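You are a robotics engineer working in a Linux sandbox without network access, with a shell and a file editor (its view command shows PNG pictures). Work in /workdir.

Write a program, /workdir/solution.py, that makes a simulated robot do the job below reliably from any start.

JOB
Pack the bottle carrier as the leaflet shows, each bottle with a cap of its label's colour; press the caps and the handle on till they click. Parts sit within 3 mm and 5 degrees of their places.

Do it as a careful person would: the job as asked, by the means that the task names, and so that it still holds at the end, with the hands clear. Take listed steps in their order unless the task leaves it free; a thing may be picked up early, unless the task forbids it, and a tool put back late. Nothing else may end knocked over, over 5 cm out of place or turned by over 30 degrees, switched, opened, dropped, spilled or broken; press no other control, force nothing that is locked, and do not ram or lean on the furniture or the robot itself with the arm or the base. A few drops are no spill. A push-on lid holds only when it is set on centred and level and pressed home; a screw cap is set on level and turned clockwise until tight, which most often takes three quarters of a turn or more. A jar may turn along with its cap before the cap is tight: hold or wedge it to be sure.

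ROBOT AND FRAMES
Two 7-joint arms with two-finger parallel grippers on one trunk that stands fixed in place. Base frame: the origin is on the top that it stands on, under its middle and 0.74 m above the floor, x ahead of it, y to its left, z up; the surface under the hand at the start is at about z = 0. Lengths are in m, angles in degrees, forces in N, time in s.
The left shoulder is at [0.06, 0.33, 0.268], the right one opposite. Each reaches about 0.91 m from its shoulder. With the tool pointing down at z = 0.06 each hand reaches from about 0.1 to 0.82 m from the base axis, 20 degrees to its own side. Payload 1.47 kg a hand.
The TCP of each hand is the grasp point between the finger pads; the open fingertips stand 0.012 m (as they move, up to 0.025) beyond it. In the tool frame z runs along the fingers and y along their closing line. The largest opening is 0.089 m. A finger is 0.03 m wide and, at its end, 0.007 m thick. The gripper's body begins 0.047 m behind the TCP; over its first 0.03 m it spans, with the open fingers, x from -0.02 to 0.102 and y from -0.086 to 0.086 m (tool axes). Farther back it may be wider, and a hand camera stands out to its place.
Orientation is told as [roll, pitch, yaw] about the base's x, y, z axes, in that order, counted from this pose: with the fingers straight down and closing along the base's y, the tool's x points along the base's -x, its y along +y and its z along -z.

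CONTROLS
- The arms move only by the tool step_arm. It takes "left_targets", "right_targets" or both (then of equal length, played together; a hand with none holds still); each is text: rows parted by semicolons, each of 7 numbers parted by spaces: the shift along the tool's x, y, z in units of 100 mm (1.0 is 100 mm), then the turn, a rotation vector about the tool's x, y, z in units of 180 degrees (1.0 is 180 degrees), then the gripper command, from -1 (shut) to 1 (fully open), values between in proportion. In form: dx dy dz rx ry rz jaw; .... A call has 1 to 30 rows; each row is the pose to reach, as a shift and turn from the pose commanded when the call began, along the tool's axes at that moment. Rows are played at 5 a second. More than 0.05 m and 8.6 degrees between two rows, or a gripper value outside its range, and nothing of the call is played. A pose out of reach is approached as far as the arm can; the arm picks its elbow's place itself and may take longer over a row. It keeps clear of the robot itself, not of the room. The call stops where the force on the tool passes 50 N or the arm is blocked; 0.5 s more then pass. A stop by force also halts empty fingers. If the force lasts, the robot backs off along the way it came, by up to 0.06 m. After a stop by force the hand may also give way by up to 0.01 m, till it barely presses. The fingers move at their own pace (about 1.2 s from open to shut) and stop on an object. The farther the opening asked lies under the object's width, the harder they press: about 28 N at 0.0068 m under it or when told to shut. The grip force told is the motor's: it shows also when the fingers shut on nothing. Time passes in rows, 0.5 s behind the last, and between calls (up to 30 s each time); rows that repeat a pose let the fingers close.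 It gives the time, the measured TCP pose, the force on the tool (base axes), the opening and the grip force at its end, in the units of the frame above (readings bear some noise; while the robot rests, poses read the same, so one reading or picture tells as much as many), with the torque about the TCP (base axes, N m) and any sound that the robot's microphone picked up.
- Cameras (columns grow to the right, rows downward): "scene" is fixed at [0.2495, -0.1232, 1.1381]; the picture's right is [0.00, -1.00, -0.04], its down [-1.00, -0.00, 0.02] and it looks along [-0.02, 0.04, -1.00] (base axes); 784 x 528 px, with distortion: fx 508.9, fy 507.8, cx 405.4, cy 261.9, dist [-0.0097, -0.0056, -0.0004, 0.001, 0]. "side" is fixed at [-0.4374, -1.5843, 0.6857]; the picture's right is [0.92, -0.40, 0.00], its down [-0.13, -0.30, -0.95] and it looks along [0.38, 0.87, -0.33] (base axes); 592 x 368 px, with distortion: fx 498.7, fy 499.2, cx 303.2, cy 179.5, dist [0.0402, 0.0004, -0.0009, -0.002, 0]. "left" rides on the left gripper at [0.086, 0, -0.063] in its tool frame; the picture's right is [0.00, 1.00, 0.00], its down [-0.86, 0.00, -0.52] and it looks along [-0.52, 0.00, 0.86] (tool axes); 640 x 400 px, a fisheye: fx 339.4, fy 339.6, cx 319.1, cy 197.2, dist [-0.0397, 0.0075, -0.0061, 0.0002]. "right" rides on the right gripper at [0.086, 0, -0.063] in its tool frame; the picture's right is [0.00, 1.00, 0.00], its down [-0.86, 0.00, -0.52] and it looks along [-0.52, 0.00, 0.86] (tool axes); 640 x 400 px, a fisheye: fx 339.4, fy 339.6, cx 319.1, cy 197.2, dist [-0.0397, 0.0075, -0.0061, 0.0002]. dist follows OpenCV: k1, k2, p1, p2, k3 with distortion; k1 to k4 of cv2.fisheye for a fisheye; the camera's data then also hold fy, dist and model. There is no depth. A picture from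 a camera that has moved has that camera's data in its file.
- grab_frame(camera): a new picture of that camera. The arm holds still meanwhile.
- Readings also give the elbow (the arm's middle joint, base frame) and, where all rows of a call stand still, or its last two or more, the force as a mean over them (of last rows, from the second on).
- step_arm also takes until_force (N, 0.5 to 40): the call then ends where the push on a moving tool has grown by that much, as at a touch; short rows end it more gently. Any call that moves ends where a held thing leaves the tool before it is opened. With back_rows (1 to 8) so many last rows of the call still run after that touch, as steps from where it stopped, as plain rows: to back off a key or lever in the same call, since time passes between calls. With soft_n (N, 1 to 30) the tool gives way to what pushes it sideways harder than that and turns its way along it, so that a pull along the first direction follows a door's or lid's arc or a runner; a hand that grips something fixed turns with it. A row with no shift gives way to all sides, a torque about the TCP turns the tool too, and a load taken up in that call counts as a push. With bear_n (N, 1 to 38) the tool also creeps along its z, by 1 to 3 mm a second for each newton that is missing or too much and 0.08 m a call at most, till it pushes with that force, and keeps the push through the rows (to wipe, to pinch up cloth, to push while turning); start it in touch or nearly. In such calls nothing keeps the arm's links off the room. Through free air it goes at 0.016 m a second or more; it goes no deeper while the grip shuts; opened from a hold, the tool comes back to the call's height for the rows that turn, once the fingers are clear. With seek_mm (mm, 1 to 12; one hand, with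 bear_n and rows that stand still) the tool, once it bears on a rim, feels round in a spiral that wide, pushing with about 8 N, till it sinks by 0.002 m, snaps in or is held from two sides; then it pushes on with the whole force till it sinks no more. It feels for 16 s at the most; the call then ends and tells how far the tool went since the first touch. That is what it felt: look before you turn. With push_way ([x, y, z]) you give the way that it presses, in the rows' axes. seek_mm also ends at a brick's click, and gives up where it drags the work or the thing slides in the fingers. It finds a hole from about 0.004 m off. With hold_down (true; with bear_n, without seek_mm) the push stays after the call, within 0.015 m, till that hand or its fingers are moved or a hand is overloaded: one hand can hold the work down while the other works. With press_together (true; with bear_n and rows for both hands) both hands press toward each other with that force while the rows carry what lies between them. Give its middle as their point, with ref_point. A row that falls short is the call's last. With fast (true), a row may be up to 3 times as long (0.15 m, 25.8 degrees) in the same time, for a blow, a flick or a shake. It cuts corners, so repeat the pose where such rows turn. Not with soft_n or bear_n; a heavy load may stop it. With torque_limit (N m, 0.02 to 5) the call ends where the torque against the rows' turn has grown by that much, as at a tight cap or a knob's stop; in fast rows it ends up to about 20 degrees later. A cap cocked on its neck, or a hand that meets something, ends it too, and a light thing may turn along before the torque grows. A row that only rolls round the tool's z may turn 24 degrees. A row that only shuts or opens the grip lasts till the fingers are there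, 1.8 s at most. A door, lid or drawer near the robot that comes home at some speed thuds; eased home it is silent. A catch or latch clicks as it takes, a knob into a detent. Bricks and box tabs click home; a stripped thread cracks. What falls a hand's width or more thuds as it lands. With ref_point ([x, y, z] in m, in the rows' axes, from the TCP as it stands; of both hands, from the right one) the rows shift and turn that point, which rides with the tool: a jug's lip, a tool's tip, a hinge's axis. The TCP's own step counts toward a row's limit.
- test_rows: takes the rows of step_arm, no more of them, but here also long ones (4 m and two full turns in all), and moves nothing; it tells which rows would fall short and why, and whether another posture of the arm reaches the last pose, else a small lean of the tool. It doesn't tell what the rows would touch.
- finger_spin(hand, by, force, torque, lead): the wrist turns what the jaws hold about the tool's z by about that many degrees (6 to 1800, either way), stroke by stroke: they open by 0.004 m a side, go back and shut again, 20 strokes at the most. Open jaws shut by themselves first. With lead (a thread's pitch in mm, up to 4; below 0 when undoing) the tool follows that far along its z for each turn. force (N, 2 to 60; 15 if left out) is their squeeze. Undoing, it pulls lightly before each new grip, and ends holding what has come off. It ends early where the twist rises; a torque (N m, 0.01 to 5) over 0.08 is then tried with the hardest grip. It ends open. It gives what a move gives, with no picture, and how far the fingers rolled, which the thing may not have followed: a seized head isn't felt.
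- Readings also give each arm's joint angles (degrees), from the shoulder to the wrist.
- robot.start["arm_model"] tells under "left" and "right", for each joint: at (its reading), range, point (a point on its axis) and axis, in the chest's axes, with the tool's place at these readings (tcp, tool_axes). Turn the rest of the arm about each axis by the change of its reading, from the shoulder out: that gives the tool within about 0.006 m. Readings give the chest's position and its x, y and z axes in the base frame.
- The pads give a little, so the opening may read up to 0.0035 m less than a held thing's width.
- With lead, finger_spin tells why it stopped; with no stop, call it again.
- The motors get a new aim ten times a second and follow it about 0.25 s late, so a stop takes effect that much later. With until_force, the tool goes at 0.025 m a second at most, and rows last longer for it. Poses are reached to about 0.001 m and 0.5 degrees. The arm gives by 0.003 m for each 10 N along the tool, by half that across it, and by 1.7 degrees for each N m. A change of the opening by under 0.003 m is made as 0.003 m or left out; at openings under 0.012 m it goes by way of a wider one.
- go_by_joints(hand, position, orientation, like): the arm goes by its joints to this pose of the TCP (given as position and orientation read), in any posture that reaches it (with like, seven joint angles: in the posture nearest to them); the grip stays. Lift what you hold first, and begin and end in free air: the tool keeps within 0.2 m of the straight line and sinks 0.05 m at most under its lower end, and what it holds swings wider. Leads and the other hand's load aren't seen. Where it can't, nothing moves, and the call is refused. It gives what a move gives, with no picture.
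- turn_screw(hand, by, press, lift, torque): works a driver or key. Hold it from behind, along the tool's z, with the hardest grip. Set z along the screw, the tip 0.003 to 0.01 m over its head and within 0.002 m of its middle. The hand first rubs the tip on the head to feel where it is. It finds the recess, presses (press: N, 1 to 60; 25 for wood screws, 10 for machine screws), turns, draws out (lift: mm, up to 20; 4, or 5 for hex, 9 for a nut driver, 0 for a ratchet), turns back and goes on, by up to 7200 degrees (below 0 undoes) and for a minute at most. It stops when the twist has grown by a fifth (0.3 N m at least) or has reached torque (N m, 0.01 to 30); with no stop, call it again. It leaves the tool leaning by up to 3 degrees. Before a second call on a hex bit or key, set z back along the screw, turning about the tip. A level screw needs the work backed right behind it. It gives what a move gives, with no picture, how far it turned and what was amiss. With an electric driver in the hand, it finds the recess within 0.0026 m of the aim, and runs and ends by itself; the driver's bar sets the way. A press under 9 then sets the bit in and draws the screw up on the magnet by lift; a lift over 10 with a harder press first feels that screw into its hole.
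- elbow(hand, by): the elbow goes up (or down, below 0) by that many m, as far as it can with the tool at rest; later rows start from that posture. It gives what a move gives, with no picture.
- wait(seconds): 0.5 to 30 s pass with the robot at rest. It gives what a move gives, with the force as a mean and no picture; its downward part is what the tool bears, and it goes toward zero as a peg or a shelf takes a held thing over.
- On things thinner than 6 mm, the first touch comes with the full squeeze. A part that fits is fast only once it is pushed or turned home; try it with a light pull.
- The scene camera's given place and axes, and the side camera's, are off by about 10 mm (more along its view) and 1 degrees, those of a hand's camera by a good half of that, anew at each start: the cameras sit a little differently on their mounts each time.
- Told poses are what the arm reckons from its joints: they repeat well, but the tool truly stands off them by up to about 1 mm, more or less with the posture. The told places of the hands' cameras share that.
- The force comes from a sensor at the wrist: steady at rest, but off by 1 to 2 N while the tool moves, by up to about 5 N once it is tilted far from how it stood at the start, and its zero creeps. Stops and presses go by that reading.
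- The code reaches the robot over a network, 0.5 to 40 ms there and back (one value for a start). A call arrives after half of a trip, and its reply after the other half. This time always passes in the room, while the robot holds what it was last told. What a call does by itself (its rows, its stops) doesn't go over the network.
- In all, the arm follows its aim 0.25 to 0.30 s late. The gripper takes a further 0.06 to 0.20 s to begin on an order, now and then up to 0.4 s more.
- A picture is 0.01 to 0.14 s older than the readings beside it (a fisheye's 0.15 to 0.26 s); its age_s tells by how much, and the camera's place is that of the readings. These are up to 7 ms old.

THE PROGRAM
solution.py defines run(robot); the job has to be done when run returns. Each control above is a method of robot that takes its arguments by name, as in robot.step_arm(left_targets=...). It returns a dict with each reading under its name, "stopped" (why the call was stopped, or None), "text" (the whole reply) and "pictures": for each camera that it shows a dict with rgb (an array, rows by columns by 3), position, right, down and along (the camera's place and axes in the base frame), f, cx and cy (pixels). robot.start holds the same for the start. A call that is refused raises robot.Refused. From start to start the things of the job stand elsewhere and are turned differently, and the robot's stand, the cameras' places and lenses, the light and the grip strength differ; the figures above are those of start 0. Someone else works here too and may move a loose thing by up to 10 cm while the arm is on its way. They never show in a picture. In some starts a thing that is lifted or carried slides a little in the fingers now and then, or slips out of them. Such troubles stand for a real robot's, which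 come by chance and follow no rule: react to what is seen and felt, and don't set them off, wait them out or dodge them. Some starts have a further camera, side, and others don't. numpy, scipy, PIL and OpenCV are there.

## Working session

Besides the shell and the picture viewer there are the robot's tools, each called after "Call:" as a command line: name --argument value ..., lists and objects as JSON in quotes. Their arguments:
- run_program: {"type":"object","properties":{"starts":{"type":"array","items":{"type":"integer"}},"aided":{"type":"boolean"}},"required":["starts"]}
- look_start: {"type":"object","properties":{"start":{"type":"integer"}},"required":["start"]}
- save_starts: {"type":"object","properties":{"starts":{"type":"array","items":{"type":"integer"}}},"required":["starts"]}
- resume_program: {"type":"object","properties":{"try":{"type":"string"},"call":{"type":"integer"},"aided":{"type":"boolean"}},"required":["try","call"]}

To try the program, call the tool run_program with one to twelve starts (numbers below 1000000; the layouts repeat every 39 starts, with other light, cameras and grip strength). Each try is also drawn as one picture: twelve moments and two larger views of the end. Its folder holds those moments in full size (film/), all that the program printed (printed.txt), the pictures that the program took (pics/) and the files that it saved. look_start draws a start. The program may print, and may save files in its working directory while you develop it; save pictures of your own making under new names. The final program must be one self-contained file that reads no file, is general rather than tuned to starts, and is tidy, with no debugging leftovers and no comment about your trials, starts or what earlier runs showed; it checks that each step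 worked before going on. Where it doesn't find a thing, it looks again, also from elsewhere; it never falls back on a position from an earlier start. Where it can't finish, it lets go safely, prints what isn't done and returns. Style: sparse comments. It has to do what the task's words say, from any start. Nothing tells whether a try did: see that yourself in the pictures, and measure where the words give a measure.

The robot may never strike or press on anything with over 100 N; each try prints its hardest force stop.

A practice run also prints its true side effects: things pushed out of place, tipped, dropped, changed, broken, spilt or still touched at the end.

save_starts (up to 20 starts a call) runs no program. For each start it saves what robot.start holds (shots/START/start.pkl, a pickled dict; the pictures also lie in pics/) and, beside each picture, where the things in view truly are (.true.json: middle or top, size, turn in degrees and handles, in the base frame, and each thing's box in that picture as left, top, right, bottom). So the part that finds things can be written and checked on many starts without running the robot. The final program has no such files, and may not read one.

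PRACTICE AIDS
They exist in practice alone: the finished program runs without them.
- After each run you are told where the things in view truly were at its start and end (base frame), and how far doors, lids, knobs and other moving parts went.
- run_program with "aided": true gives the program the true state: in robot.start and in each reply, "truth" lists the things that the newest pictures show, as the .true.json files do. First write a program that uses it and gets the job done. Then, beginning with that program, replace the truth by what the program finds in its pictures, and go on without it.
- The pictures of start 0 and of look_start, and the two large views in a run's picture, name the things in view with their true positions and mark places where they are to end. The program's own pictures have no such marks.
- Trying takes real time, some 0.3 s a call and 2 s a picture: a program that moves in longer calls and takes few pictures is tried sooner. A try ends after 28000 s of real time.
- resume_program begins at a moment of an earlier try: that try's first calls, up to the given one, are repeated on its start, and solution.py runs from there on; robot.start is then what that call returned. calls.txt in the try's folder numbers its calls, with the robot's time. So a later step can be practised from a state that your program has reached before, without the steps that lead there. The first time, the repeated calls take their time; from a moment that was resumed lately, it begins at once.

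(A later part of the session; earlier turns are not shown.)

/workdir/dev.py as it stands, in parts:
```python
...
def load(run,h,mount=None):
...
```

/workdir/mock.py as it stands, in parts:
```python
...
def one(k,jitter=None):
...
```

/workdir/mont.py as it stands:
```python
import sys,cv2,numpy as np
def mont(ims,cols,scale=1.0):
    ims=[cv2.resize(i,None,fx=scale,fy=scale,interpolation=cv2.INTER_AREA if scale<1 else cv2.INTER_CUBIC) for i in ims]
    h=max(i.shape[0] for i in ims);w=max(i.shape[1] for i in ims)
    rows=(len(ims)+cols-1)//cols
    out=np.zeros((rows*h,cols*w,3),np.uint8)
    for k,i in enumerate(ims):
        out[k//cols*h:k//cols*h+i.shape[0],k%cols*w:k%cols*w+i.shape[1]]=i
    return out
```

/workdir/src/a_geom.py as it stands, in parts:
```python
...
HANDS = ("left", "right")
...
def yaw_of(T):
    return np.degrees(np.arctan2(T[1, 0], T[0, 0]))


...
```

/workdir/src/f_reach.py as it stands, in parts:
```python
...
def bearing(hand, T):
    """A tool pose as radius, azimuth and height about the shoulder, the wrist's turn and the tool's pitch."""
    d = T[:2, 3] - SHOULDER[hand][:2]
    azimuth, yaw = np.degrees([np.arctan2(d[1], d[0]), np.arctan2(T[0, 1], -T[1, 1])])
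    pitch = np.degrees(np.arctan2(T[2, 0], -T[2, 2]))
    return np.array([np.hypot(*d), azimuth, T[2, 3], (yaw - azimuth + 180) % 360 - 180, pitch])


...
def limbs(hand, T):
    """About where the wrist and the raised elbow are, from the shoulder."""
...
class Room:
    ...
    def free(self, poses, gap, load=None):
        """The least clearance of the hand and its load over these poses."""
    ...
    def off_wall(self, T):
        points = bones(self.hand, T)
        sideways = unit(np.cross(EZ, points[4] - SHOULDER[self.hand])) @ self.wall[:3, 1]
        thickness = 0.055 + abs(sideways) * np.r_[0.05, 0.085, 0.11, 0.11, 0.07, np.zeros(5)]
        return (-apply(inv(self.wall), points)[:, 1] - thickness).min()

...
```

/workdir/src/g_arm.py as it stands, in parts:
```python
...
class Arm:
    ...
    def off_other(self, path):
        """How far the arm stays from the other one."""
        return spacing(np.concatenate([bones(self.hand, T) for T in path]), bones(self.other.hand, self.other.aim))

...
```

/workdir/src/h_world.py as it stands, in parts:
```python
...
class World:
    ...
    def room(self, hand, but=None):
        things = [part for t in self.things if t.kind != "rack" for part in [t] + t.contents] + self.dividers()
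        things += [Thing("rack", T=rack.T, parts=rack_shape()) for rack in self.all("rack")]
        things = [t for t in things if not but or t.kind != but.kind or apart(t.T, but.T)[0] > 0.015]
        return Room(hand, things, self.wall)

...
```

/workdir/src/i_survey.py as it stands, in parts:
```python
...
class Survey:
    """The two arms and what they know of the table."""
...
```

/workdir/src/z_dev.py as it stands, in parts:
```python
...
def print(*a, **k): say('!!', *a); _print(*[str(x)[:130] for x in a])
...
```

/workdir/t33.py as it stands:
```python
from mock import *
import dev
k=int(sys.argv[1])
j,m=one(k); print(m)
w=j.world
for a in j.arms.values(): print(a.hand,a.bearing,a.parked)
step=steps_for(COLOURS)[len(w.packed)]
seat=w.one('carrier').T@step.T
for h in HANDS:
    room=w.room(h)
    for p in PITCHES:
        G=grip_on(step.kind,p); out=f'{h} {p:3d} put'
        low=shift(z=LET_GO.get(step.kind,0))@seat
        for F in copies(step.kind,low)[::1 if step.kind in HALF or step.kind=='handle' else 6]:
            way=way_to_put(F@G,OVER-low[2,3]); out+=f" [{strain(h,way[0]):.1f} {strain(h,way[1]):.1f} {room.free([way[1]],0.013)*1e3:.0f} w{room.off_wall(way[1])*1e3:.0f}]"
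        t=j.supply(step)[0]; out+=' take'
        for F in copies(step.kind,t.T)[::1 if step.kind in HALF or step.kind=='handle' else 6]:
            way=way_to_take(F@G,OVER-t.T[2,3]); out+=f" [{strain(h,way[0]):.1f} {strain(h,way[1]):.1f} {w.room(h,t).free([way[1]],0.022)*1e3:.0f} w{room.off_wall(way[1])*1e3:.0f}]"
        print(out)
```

```bash
cd /workdir && cat > t34.py <<'E'
from mock import *
k=int(sys.argv[1])
_plan=Survey.plan
LOG=[]
def plan(self,arm,room,T,beyond=()):
    r=_plan(self,arm,room,T,beyond)
    LOG.append(f"{arm.hand} {'ok' if r else 'NO'} from {arm.bearing} to {bearing(arm.hand,T)} other {arm.other.bearing[:3]} free {room.free([arm.aim],arm.gap,arm.load):.3f} {room.free([T],arm.gap,arm.load):.3f} wall {room.off_wall(T):.3f} apart {arm.off_other([T,*beyond]):.2f} span {np.linalg.norm(limbs(arm.hand,T)[0]):.3f}")
    return r
Survey.plan=plan
j,m=one(k); print(m); print('\n'.join(LOG[-int(sys.argv[2]):]))
E
export OMP_NUM_THREADS=1; (python t34.py 10 7; python t34.py 33 8) & python t33.py 16 > o1.txt; wait; cat o1.txt;  python mock.py 36 37 38
```

```text
10 FAIL green bottle: the green bottle cannot be brought to its seat rows 841 wall 0.017 apart 0.17 6s l30 l20 l20 r0
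right ok from [  0.4  -70.     0.36   0.     0.  ] to [ 0.3  24.52  0.33  6.48  0.  ] other [  0.27 -90.     0.55] free 0.030 0.030 wall 0.565 apart 0.27 span 0.380
right NO from [ 0.3  24.52  0.33  6.48  0.  ] to [ 0.57 33.26  0.33 41.74  0.  ] other [  0.4  -90.     0.36] free 0.030 0.029 wall 0.323 apart 0.14 span 0.583
right NO from [ 0.3  24.52  0.33  6.48  0.  ] to [ 0.57 33.26  0.33 26.74  0.  ] other [  0.4  -90.     0.36] free 0.030 0.029 wall 0.331 apart 0.14 span 0.583
right NO from [ 0.3  24.52  0.33  6.48  0.  ] to [ 0.57 33.26  0.33 56.74  0.  ] other [  0.4  -90.     0.36] free 0.030 0.029 wall 0.321 apart 0.14 span 0.583
right NO from [ 0.3  24.52  0.33  6.48  0.  ] to [ 0.57 33.26  0.33 11.74  0.  ] other [  0.4  -90.     0.36] free 0.030 0.029 wall 0.346 apart 0.14 span 0.583
right NO from [ 0.3  24.52  0.33  6.48  0.  ] to [   0.55   29.79    0.33 -119.79    0.  ] other [  0.4  -90.     0.36] free 0.030 0.030 wall 0.444 apart 0.14 span 0.566
right NO from [ 0.3  24.52  0.33  6.48  0.  ] to [ 0.57 33.26  0.33 71.74  0.  ] other [  0.4  -90.     0.36] free 0.030 0.029 wall 0.326 apart 0.14 span 0.583
33 FAIL long divider: the fingertips cannot get there rows 245 wall -0.024 apart 0.41 21s l30
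left ok from [  0.34  17.93   0.19 -97.93  35.  ] to [ 0.38 35.33  0.26  3.67 30.  ] other [  0.4  -70.     0.36] free 0.021 -0.024 wall -0.024 apart 0.57 span 0.261
left ok from [ 0.38 35.33  0.26  3.67 30.  ] to [   0.37  -10.88    0.26 -132.12   30.  ] other [  0.4  -70.     0.36] free -0.024 0.030 wall 0.090 apart 0.64 span 0.461
left NO from [   0.32   -1.83    0.26 -141.17   30.  ] to [ 0.35  2.62  0.24 -2.62  0.  ] other [  0.4  -70.     0.36] free 0.030 0.001 wall 0.001 apart 0.64 span 0.353
left NO from [   0.32   -1.83    0.26 -141.17   30.  ] to [  0.35   2.62   0.24 -17.62   0.  ] other [  0.4  -70.     0.36] free 0.030 0.001 wall 0.001 apart 0.64 span 0.353
left NO from [   0.32   -1.83    0.26 -141.17   30.  ] to [  0.35   2.62   0.24 -32.62   0.  ] other [  0.4  -70.     0.36] free 0.030 0.001 wall 0.001 apart 0.64 span 0.353
left NO from [   0.32   -1.83    0.26 -141.17   30.  ] to [  0.35   2.62   0.24 -47.62   0.  ] other [  0.4  -70.     0.36] free 0.030 0.001 wall 0.001 apart 0.64 span 0.353
left NO from [   0.32   -1.83    0.26 -141.17   30.  ] to [  0.35   2.62   0.24 -62.62   0.  ] other [  0.4  -70.     0.36] free 0.030 0.001 wall 0.001 apart 0.64 span 0.353
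left NO from [   0.32   -1.83    0.26 -141.17   30.  ] to [ 0.35  2.62  0.24 72.38  0.  ] other [  0.4  -70.     0.36] free 0.030 0.001 wall 0.001 apart 0.64 span 0.353
16 FAIL handle: no hand can take the handle rows 2404 wall 0.030 apart 0.19 29s r30 l0 l0 l0 l0 l0 l0 l0 l-10 l0 l-10 l0 l-20 l0 l0
left [  0.28 -24.81   0.24  -5.19   0.  ] False
right [  0.4  -70.     0.36   0.     0.  ] True
left   0 put [0.2 0.2 30 w388] [0.4 0.4 30 w380] take [inf inf 5 w495] [inf inf 5 w528]
left -10 put [0.1 0.1 30 w388] [0.4 0.4 30 w379] take [inf inf 5 w462] [inf inf 5 w555]
left  10 put [0.2 0.2 30 w386] [0.4 0.4 30 w381] take [inf inf 5 w518] [inf inf 5 w502]
left -20 put [0.1 0.1 30 w388] [0.3 0.3 30 w379] take [inf inf 5 w430] [inf inf 5 w581]
left  20 put [0.2 0.2 30 w384] [0.4 0.4 30 w382] take [inf inf 5 w535] [inf inf 5 w471]
left -30 put [0.1 0.1 30 w388] [0.3 0.3 30 w379] take [inf inf 5 w400] [inf inf 5 w597]
left  30 put [0.2 0.2 30 w381] [0.4 0.4 30 w383] take [inf inf 5 w554] [inf inf 5 w441]
left  40 put [0.2 0.2 30 w380] [0.4 0.4 30 w384] take [inf inf 5 w575] [inf inf 5 w413]
right   0 put [4.0 4.0 30 w359] [0.8 0.5 30 w353] take [inf inf 5 w503] [inf inf 5 w548]
right -10 put [4.0 4.0 30 w365] [inf inf 30 w348] take [inf inf 5 w478] [inf inf 5 w569]
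right  10 put [4.7 4.4 30 w354] [0.0 0.0 30 w358] take [inf inf 5 w518] [inf inf 5 w517]
right -20 put [4.0 4.0 30 w372] [inf inf 30 w345] take [inf inf 5 w447] [inf inf 5 w589]
right  20 put [inf inf 30 w350] [0.0 0.0 30 w364] take [inf inf 5 w535] [inf inf 5 w486]
right -30 put [4.0 4.0 30 w379] [inf inf 30 w342] take [inf inf 5 w412] [inf inf 5 w600]
right  30 put [inf inf 30 w348] [0.0 0.0 30 w371] take [inf inf 5 w554] [inf inf 5 w457]
right  40 put [inf inf 30 w346] [0.0 0.0 30 w379] take [inf inf 5 w575] [inf inf 5 w430]
36 ok rows 2767 wall 0.015 apart 0.18 32s r30 r0 r0 r0 r0 r0 r0 r0 l-20 l0 r0 r-30 l0 l0 r-20 l-0
37 FAIL green cap: no hand can take the green cap rows 1514 wall 0.017 apart 0.22 18s r30 l0 l0 l0 l-20 l0 l0 l-10 l-20 l0
38 ok rows 2672 wall 0.017 apart 0.18 29s l10 l0 l-10 l0 l0 l0 l0 l-10 l0 l0 l0 l0 r0 r0 l0 l-0
```

```bash
cd /workdir && python - <<'E'
from dev import *
LAY=pickle.load(open('/workdir/lay.pkl','rb'))
for k in (16,37):
    print(k,[(q[:3],c and c[0],(T[:2,3]*1e3).round().astype(int).tolist(),round(yaw_of(T))) for q,c,T in LAY[k]])
for k in LAY:
    for q,c,T in LAY[k]:
        if q=='leaflet': continue
        b=[bearing(h,T)[:2] for h in HANDS]
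        if min(x[0] for x in b)<0.16 or min(x[0] for x in b)>0.68: print(k,q,c,(T[:2,3]*1e3).round(),b)
E
OMP_NUM_THREADS=1 python t33.py 37 | cut -c1-260
```

```text
16 [('car', None, [289, 261], -89), ('lon', None, [446, -22], -115), ('sho', None, [374, 12], -115), ('sho', None, [410, -5], -115), ('bot', 'g', [197, 651], 138), ('bot', 'g', [427, 365], 40), ('bot', 'r', [328, 523], 134), ('bot', 'r', [436, 568], -63), ('bot', 'b', [186, 292], 116), ('bot', 'b', [56, 532], -41), ('cap', 'g', [186, 163], -140), ('cap', 'g', [317, 40], -133), ('cap', 'r', [295, -57], 93), ('cap', 'r', [68, 175], -8), ('cap', 'b', [443, 147], -179), ('cap', 'b', [407, 197], -90), ('lea', None, [515, 211], -86), ('han', None, [-12, 1052], 0)]
37 [('car', None, [271, 83], 8), ('lon', None, [380, -73], -106), ('sho', None, [303, -50], -106), ('sho', None, [342, -61], -106), ('bot', 'g', [345, 283], 54), ('bot', 'g', [173, 371], -88), ('bot', 'r', [289, 206], -26), ('bot', 'r', [250, 283], -82), ('bot', 'b', [110, 436], 21), ('bot', 'b', [107, 212], 55), ('cap', 'g', [224, -49], 14), ('cap', 'g', [117, 29], 59), ('cap', 'r', [260, -242], -73), ('cap', 'r', [389, -192], 118), ('cap', 'b', [559, -96], 4), ('cap', 'b', [409, 81], -160), ('lea', None, [457, 255], -92), ('han', None, [352, 421], 95)]
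0 bottle red [ 63. 208.] [array([  0.12, -88.59]), array([ 0.54, 89.68])]
0 cap red [ 164. -373.] [array([  0.71, -81.58]), array([  0.11, -22.46])]
0 cap blue [ 174. -262.] [array([  0.6, -79.1]), array([ 0.13, 30.82])]
1 cap green [  68. -197.] [array([  0.53, -89.13]), array([ 0.13, 86.56])]
2 cap green [ 203. -374.] [array([  0.72, -78.52]), array([  0.15, -17.1 ])]
3 bottle blue [145. 456.] [array([ 0.15, 56.  ]), array([ 0.79, 83.83])]
4 bottle blue [105. 227.] [array([  0.11, -66.4 ]), array([ 0.56, 85.38])]
4 bottle blue [209. 363.] [array([ 0.15, 12.49]), array([ 0.71, 77.87])]
4 cap green [ 204. -340.] [array([  0.69, -77.87]), array([ 0.14, -3.97])]
5 bottle blue [117. 199.] [array([  0.14, -66.49]), array([ 0.53, 83.85])]
5 cap blue [ 131. -204.] [array([  0.54, -82.43]), array([ 0.14, 60.6 ])]
7 bottle green [204. 393.] [array([ 0.16, 23.63]), array([ 0.74, 78.74])]
7 bottle blue [146. 463.] [array([ 0.16, 57.11]), array([ 0.8 , 83.81])]
8 bottle red [179. 263.] [array([  0.14, -29.38]), array([ 0.6 , 78.65])]
8 cap blue [ 110. -200.] [array([  0.53, -84.61]), array([ 0.14, 68.96])]
9 bottle green [210. 290.] [array([  0.16, -14.93]), array([ 0.64, 76.4 ])]
9 cap red [ 173. -324.] [array([  0.66, -80.2 ]), array([0.11, 3.04])]
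10 long None [756. 134.] [array([  0.72, -15.73]), array([ 0.84, 33.69])]
10 short None [723.  61.] [array([  0.72, -22.08]), array([ 0.77, 30.53])]
10 short None [740.  98.] [array([  0.72, -18.84]), array([ 0.8 , 32.19])]
10 cap green [842. 209.] [array([ 0.79, -8.8 ]), array([ 0.95, 34.58])]
10 cap red [699.   4.] [array([  0.72, -27.03]), array([ 0.72, 27.6 ])]
10 cap red [ 792. -170.] [array([  0.89, -34.34]), array([ 0.75, 12.33])]
10 cap blue [721. -59.] [array([  0.77, -30.48]), array([ 0.71, 22.29])]
10 cap blue [ 730. -151.] [array([  0.82, -35.67]), array([ 0.69, 14.96])]
11 bottle green [160. 415.] [array([ 0.13, 40.36]), array([ 0.75, 82.35])]
12 carrier None [207. 293.] [array([  0.15, -14.13]), array([ 0.64, 76.72])]
12 bottle red [ 93. 452.] [array([ 0.13, 74.86]), array([ 0.78, 87.58])]
13 bottle blue [165. 319.] [array([ 0.11, -5.98]), array([ 0.66, 80.81])]
13 cap red [  88. -191.] [array([  0.52, -86.92]), array([ 0.14, 78.61])]
14 cap green [ 187. -334.] [array([  0.68, -79.17]), array([ 0.13, -1.8 ])]
14 cap red [ 196. -251.] [array([  0.6 , -76.83]), array([ 0.16, 30.15])]
14 cap blue [ 142. -228.] [array([  0.56, -81.64]), array([ 0.13, 51.2 ])]
15 bottle green [ 142. -202.] [array([  0.54, -81.24]), array([ 0.15, 57.36])]
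15 cap red [ 153. -267.] [array([  0.6 , -81.15]), array([ 0.11, 34.11])]
16 bottle blue [186. 292.] [array([  0.13, -16.78]), array([ 0.63, 78.55])]
16 cap red [ 68. 175.] [array([  0.16, -87.05]), array([ 0.51, 89.09])]
16 handle None [ -12. 1052.] [array([ 0.73, 95.67]), array([ 1.38, 92.97])]
17 bottle green [ 172. -340.] [array([  0.68, -80.51]), array([ 0.11, -5.1 ])]
17 bottle red [  95. -220.] [array([  0.55, -86.36]), array([ 0.12, 72.35])]
17 cap green [ 735. -567.] [array([  1.12, -53.04]), array([  0.72, -19.35])]
18 bottle blue [172. 226.] [array([  0.15, -42.88]), array([ 0.57, 78.61])]
18 cap red [ 186. -387.] [array([  0.73, -80.03]), array([  0.14, -24.34])]
19 bottle blue [ 91. 221.] [array([  0.11, -74.12]), array([ 0.55, 86.78])]
20 cap green [ 182. -344.] [array([  0.68, -79.74]), array([ 0.12, -6.55])]
20 cap blue [ 145. -411.] [array([  0.75, -83.46]), array([  0.12, -43.62])]
22 bottle blue [  77. -186.] [array([  0.52, -88.11]), array([ 0.15, 83.27])]
22 cap green [ 140. -420.] [array([  0.75, -83.91]), array([  0.12, -48.37])]
22 cap blue [ 201. -360.] [array([  0.7 , -78.45]), array([  0.14, -12.01])]
23 cap blue [170. 286.] [array([  0.12, -21.8 ]), array([ 0.63, 79.88])]
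24 bottle green [180. 290.] [array([  0.13, -18.43]), array([ 0.63, 79.05])]
24 cap red [ 136. -250.] [array([  0.58, -82.53]), array([ 0.11, 46.47])]
25 bottle blue [ 59. 223.] [array([  0.11, -90.54]), array([ 0.55, 90.1 ])]
25 cap green [ 106. -191.] [array([  0.52, -84.95]), array([ 0.15, 71.69])]
25 cap blue [ 168. -339.] [array([  0.68, -80.83]), array([ 0.11, -4.76])]
26 bottle green [ 141. -217.] [array([  0.55, -81.58]), array([ 0.14, 54.37])]
26 bottle red [  59. -206.] [array([  0.54, -90.11]), array([ 0.12, 90.46])]
27 bottle red [172. 250.] [array([  0.14, -35.54]), array([ 0.59, 79.07])]
27 cap green [ 184. -335.] [array([  0.68, -79.44]), array([ 0.12, -2.31])]
28 bottle red [164. 269.] [array([  0.12, -30.39]), array([ 0.61, 80.15])]
29 bottle green [137. 228.] [array([  0.13, -52.95]), array([ 0.56, 82.14])]
29 cap red [ 167. -273.] [array([  0.61, -79.94]), array([ 0.12, 28.04])]
29 cap red [ 213. -334.] [array([  0.68, -77.02]), array([ 0.15, -1.5 ])]
30 bottle blue [190. 354.] [array([ 0.13, 10.46]), array([ 0.7 , 79.24])]
31 bottle green [137. 195.] [array([  0.16, -60.3 ]), array([ 0.53, 81.66])]
31 bottle red [188. 309.] [array([ 0.13, -9.32]), array([ 0.65, 78.67])]
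31 cap red [ 108. -208.] [array([  0.54, -84.9 ]), array([ 0.13, 68.52])]
32 cap green [  87. -196.] [array([  0.53, -87.06]), array([ 0.14, 78.61])]
34 bottle blue [195. 251.] [array([  0.16, -30.34]), array([ 0.6 , 76.92])]
34 cap green [ 169. -256.] [array([  0.6 , -79.46]), array([ 0.13, 34.17])]
34 cap red [ 211. -359.] [array([  0.71, -77.64]), array([  0.15, -10.87])]
35 bottle red [197. 351.] [array([0.14, 8.71]), array([ 0.69, 78.63])]
36 bottle blue [154. 264.] [array([  0.11, -35.07]), array([ 0.6 , 81.01])]
36 cap red [ 196. -376.] [array([  0.72, -79.1 ]), array([  0.14, -18.69])]
37 bottle green [173. 371.] [array([ 0.12, 19.94]), array([ 0.71, 80.84])]
37 bottle blue [110. 436.] [array([ 0.12, 64.75]), array([ 0.77, 86.27])]
37 bottle blue [107. 212.] [array([  0.13, -68.28]), array([ 0.54, 85.04])]
37 FAIL green cap: no hand can take the green cap rows 1514 wall 0.017 apart 0.22 22s r30 l0 l0 l0 l-20 l0 l0 l-10 l-20 l0
left [  0.33 -40.13   0.24  -4.87   0.  ] False
right [  0.4  -70.     0.36   0.     0.  ] True
left   0 put [0.7 0.7 -3 w294] [0.0 0.0 -3 w277] [0.1 0.1 -3 w195] [2.5 2.5 -3 w294] take [2.0 2.0 -4 w422] [1.3 1.3 0 w422] [0.1 0.1 -6 w422] [0.1 0.1 0 w412]
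left -10 put [0.7 0.7 -3 w291] [0.0 0.0 -3 w276] [0.1 0.1 -3 w184] [2.5 2.5 -4 w294] take [1.4 2.0 -8 w416] [0.7 1.2 -9 w441] [0.0 0.1 -13 w431] [0.1 0.1 2 w399]
left  10 put [0.8 0.8 -3 w250] [0.0 0.0 -4 w280] [0.1 0.1 -3 w210] [2.6 2.6 -3 w286] take [2.5 2.0 -13 w431] [1.8 1.3 2 w399] [0.1 0.1 -10 w416] [0.1 0.1 -9 w424]
left -20 put [0.7 0.7 -3 w289] [0.0 0.0 -3 w274] [0.1 0.1 -3 w176] [2.5 2.5 -6 w293] take [0.7 2.1 -20 w413] [0.5 1.2 -19 w457] [0.0 0.1 -19 w444] [0.1 0.1 -4 w374]
left  20 put [0.8 0.8 -3 w208] [0.0 0.0 -6 w283] [0.1 0.1 -3 w227] [2.6 2.6 -3 w274] take [2.9 2.1 -19 w444] [2.3 1.3 -4 w374] [0.1 0.2 -20 w413] [0.2 0.1 -19 w439]
left -30 put [0.6 0.6 -7 w286] [0.0 0.0 -3 w264] [0.1 0.1 -7 w169] [2.5 2.5 -8 w293] take [0.5 2.4 -26 w409] [0.7 1.4 -25 w470] [0.1 0.1 -24 w457] [0.0 0.1 -4 w345]
left  30 put [0.8 0.8 -7 w169] [0.0 0.0 -8 w286] [0.1 0.1 -3 w245] [2.6 2.6 -3 w264] take [3.3 2.1 -24 w457] [2.7 1.4 -4 w345] [0.1 0.5 -26 w409] [0.4 0.3 -25 w456]
left  40 put [0.9 0.9 -12 w133] [0.0 0.0 -7 w289] [0.1 0.1 -3 w266] [2.6 2.6 -3 w256] take [3.7 2.1 -26 w469] [3.2 1.4 -6 w309] [0.2 0.7 -26 w402] [0.8 0.4 -21 w474]
right   0 put [1.3 1.3 -3 w275] [2.0 2.0 -3 w275] [0.1 0.1 -3 w195] [0.1 0.1 -3 w275] take [0.0 0.0 -4 w409] [0.2 0.2 0 w409] [4.2 4.2 -6 w409] [0.4 0.4 0 w409]
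right -10 put [1.2 1.2 -3 w291] [2.0 2.0 -3 w275] [0.1 0.1 -3 w184] [0.1 0.1 -4 w277] take [0.0 0.0 -8 w394] [0.1 0.2 -9 w432] [3.9 4.2 -13 w422] [0.4 0.4 2 w389]
right  10 put [1.3 1.3 -3 w236] [2.0 2.0 -4 w277] [0.1 0.1 -3 w210] [0.1 0.1 -3 w275] take [0.0 0.0 -13 w422] [0.2 0.2 2 w389] [4.4 4.2 -10 w394] [0.5 0.4 -9 w424]
right -20 put [1.2 1.2 -3 w289] [2.0 2.0 -3 w274] [0.1 0.1 -3 w176] [0.1 0.1 -6 w281] take [0.0 0.0 -20 w377] [0.1 0.2 -19 w452] [3.5 4.1 -19 w432] [0.3 0.4 -4 w370]
right  20 put [1.3 1.3 -3 w195] [2.0 2.0 -6 w281] [0.1 0.1 -3 w227] [0.1 0.1 -3 w277] take [0.0 0.0 -19 w432] [0.2 0.2 -4 w370] [4.6 4.2 -20 w377] [0.6 0.4 -19 w439]
right -30 put [1.2 1.2 -7 w286] [1.9 1.9 -3 w273] [0.1 0.1 -7 w153] [0.1 0.1 -8 w287] take [0.0 0.0 -26 w359] [0.2 0.2 -25 w473] [3.0 4.1 -24 w440] [0.3 0.4 -4 w352]
right  30 put [1.3 1.3 -7 w153] [2.1 2.1 -8 w286] [0.1 0.1 -3 w245] [0.1 0.1 -3 w273] take [0.1 0.0 -24 w440] [0.3 0.2 -4 w352] [4.8 4.2 -26 w359] [1.0 0.4 -25 w456]
right  40 put [1.4 1.4 -12 w112] [2.1 2.1 -7 w289] [0.1 0.1 -3 w266] [0.1 0.1 -3 w267] take [0.6 0.2 -26 w448] [0.3 0.2 -6 w333] [inf 4.2 -26 w341] [1.7 0.4 -21 w474]
```

```bash
cd /workdir && ls && wc -l src/*.py && cat build.sh && cat ed.py && cat lg.sh
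```

```text
__pycache__
ba0.py
build.sh
cam.py
chk.py
dev.py
ed.py
ex1.py
ex2.py
ex3.py
ex4.py
ex5.py
ex6.py
ex7.py
ex8.py
ex9.py
exb2.py
exbase.py
lay.pkl
leaf.pkl
leaf_left.pkl
leaf_scene.pkl
lg.sh
m13.npy
m13.pkl
mock.py
mont.py
o1.txt
o2.txt
pics
rect.py
runs
sh.py
shots
solution.py
src
start0
t1.pkl
t1.py
t10.py
t11.py
t12.py
t13.py
t14.py
t15.py
t16.py
t17.py
t18.py
t19.py
t2.py
t20.py
t21.py
t22.py
t23.py
t24.py
t25.py
t26.py
t27.py
t28.py
t29.py
t3.py
t30.py
t31.py
t32.py
t33.py
t34.py
t4.py
t5.py
t6.py
t7.py
t8.py
t9.py
v
  227 src/a_geom.py
  125 src/b_vision.py
  134 src/c_shapes.py
  144 src/d_fit.py
  141 src/e_find.py
  148 src/f_reach.py
  177 src/g_arm.py
  105 src/h_world.py
  152 src/i_survey.py
  370 src/j_job.py
  100 src/z_dev.py
 1823 total
#!/bin/bash
cd /workdir
if [ "$1" = final ]; then cat src/[a-y]_*.py | grep -v '# dev$' > solution.py; else cat src/[a-z]_*.py > solution.py; fi
if [ -n "$1" ] && [ "$1" != final ]; then echo "STATE = '$(base64 -w0 $1)'" >> solution.py; fi
python -m py_compile solution.py && python chk.py; wc -l solution.py
def sub(f,a,b):
    f='/workdir/src/'+f; s=open(f).read(); assert s.count(a)==1,(f,s.count(a),a); open(f,'w').write(s.replace(a,b))
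def between(f,a,b,new):
    f='/workdir/src/'+f; s=open(f).read(); assert s.count(a)==1,(f,s.count(a),a); i=s.index(a); j=s.index(b,i+len(a)) if b else len(s); open(f,'w').write(s[:i]+new+s[j:])
#!/bin/bash
# lg.sh RUN [pattern]: short digest of each try of a run
for d in /workdir/runs/$(printf %03d $1)_start*; do echo "== $(basename $d) $(tail -1 $d/log.txt | cut -c1-40)"; grep -E "${2:-!!|thud|Error|crack}" $d/log.txt | cut -c1-${3:-170}; done
```

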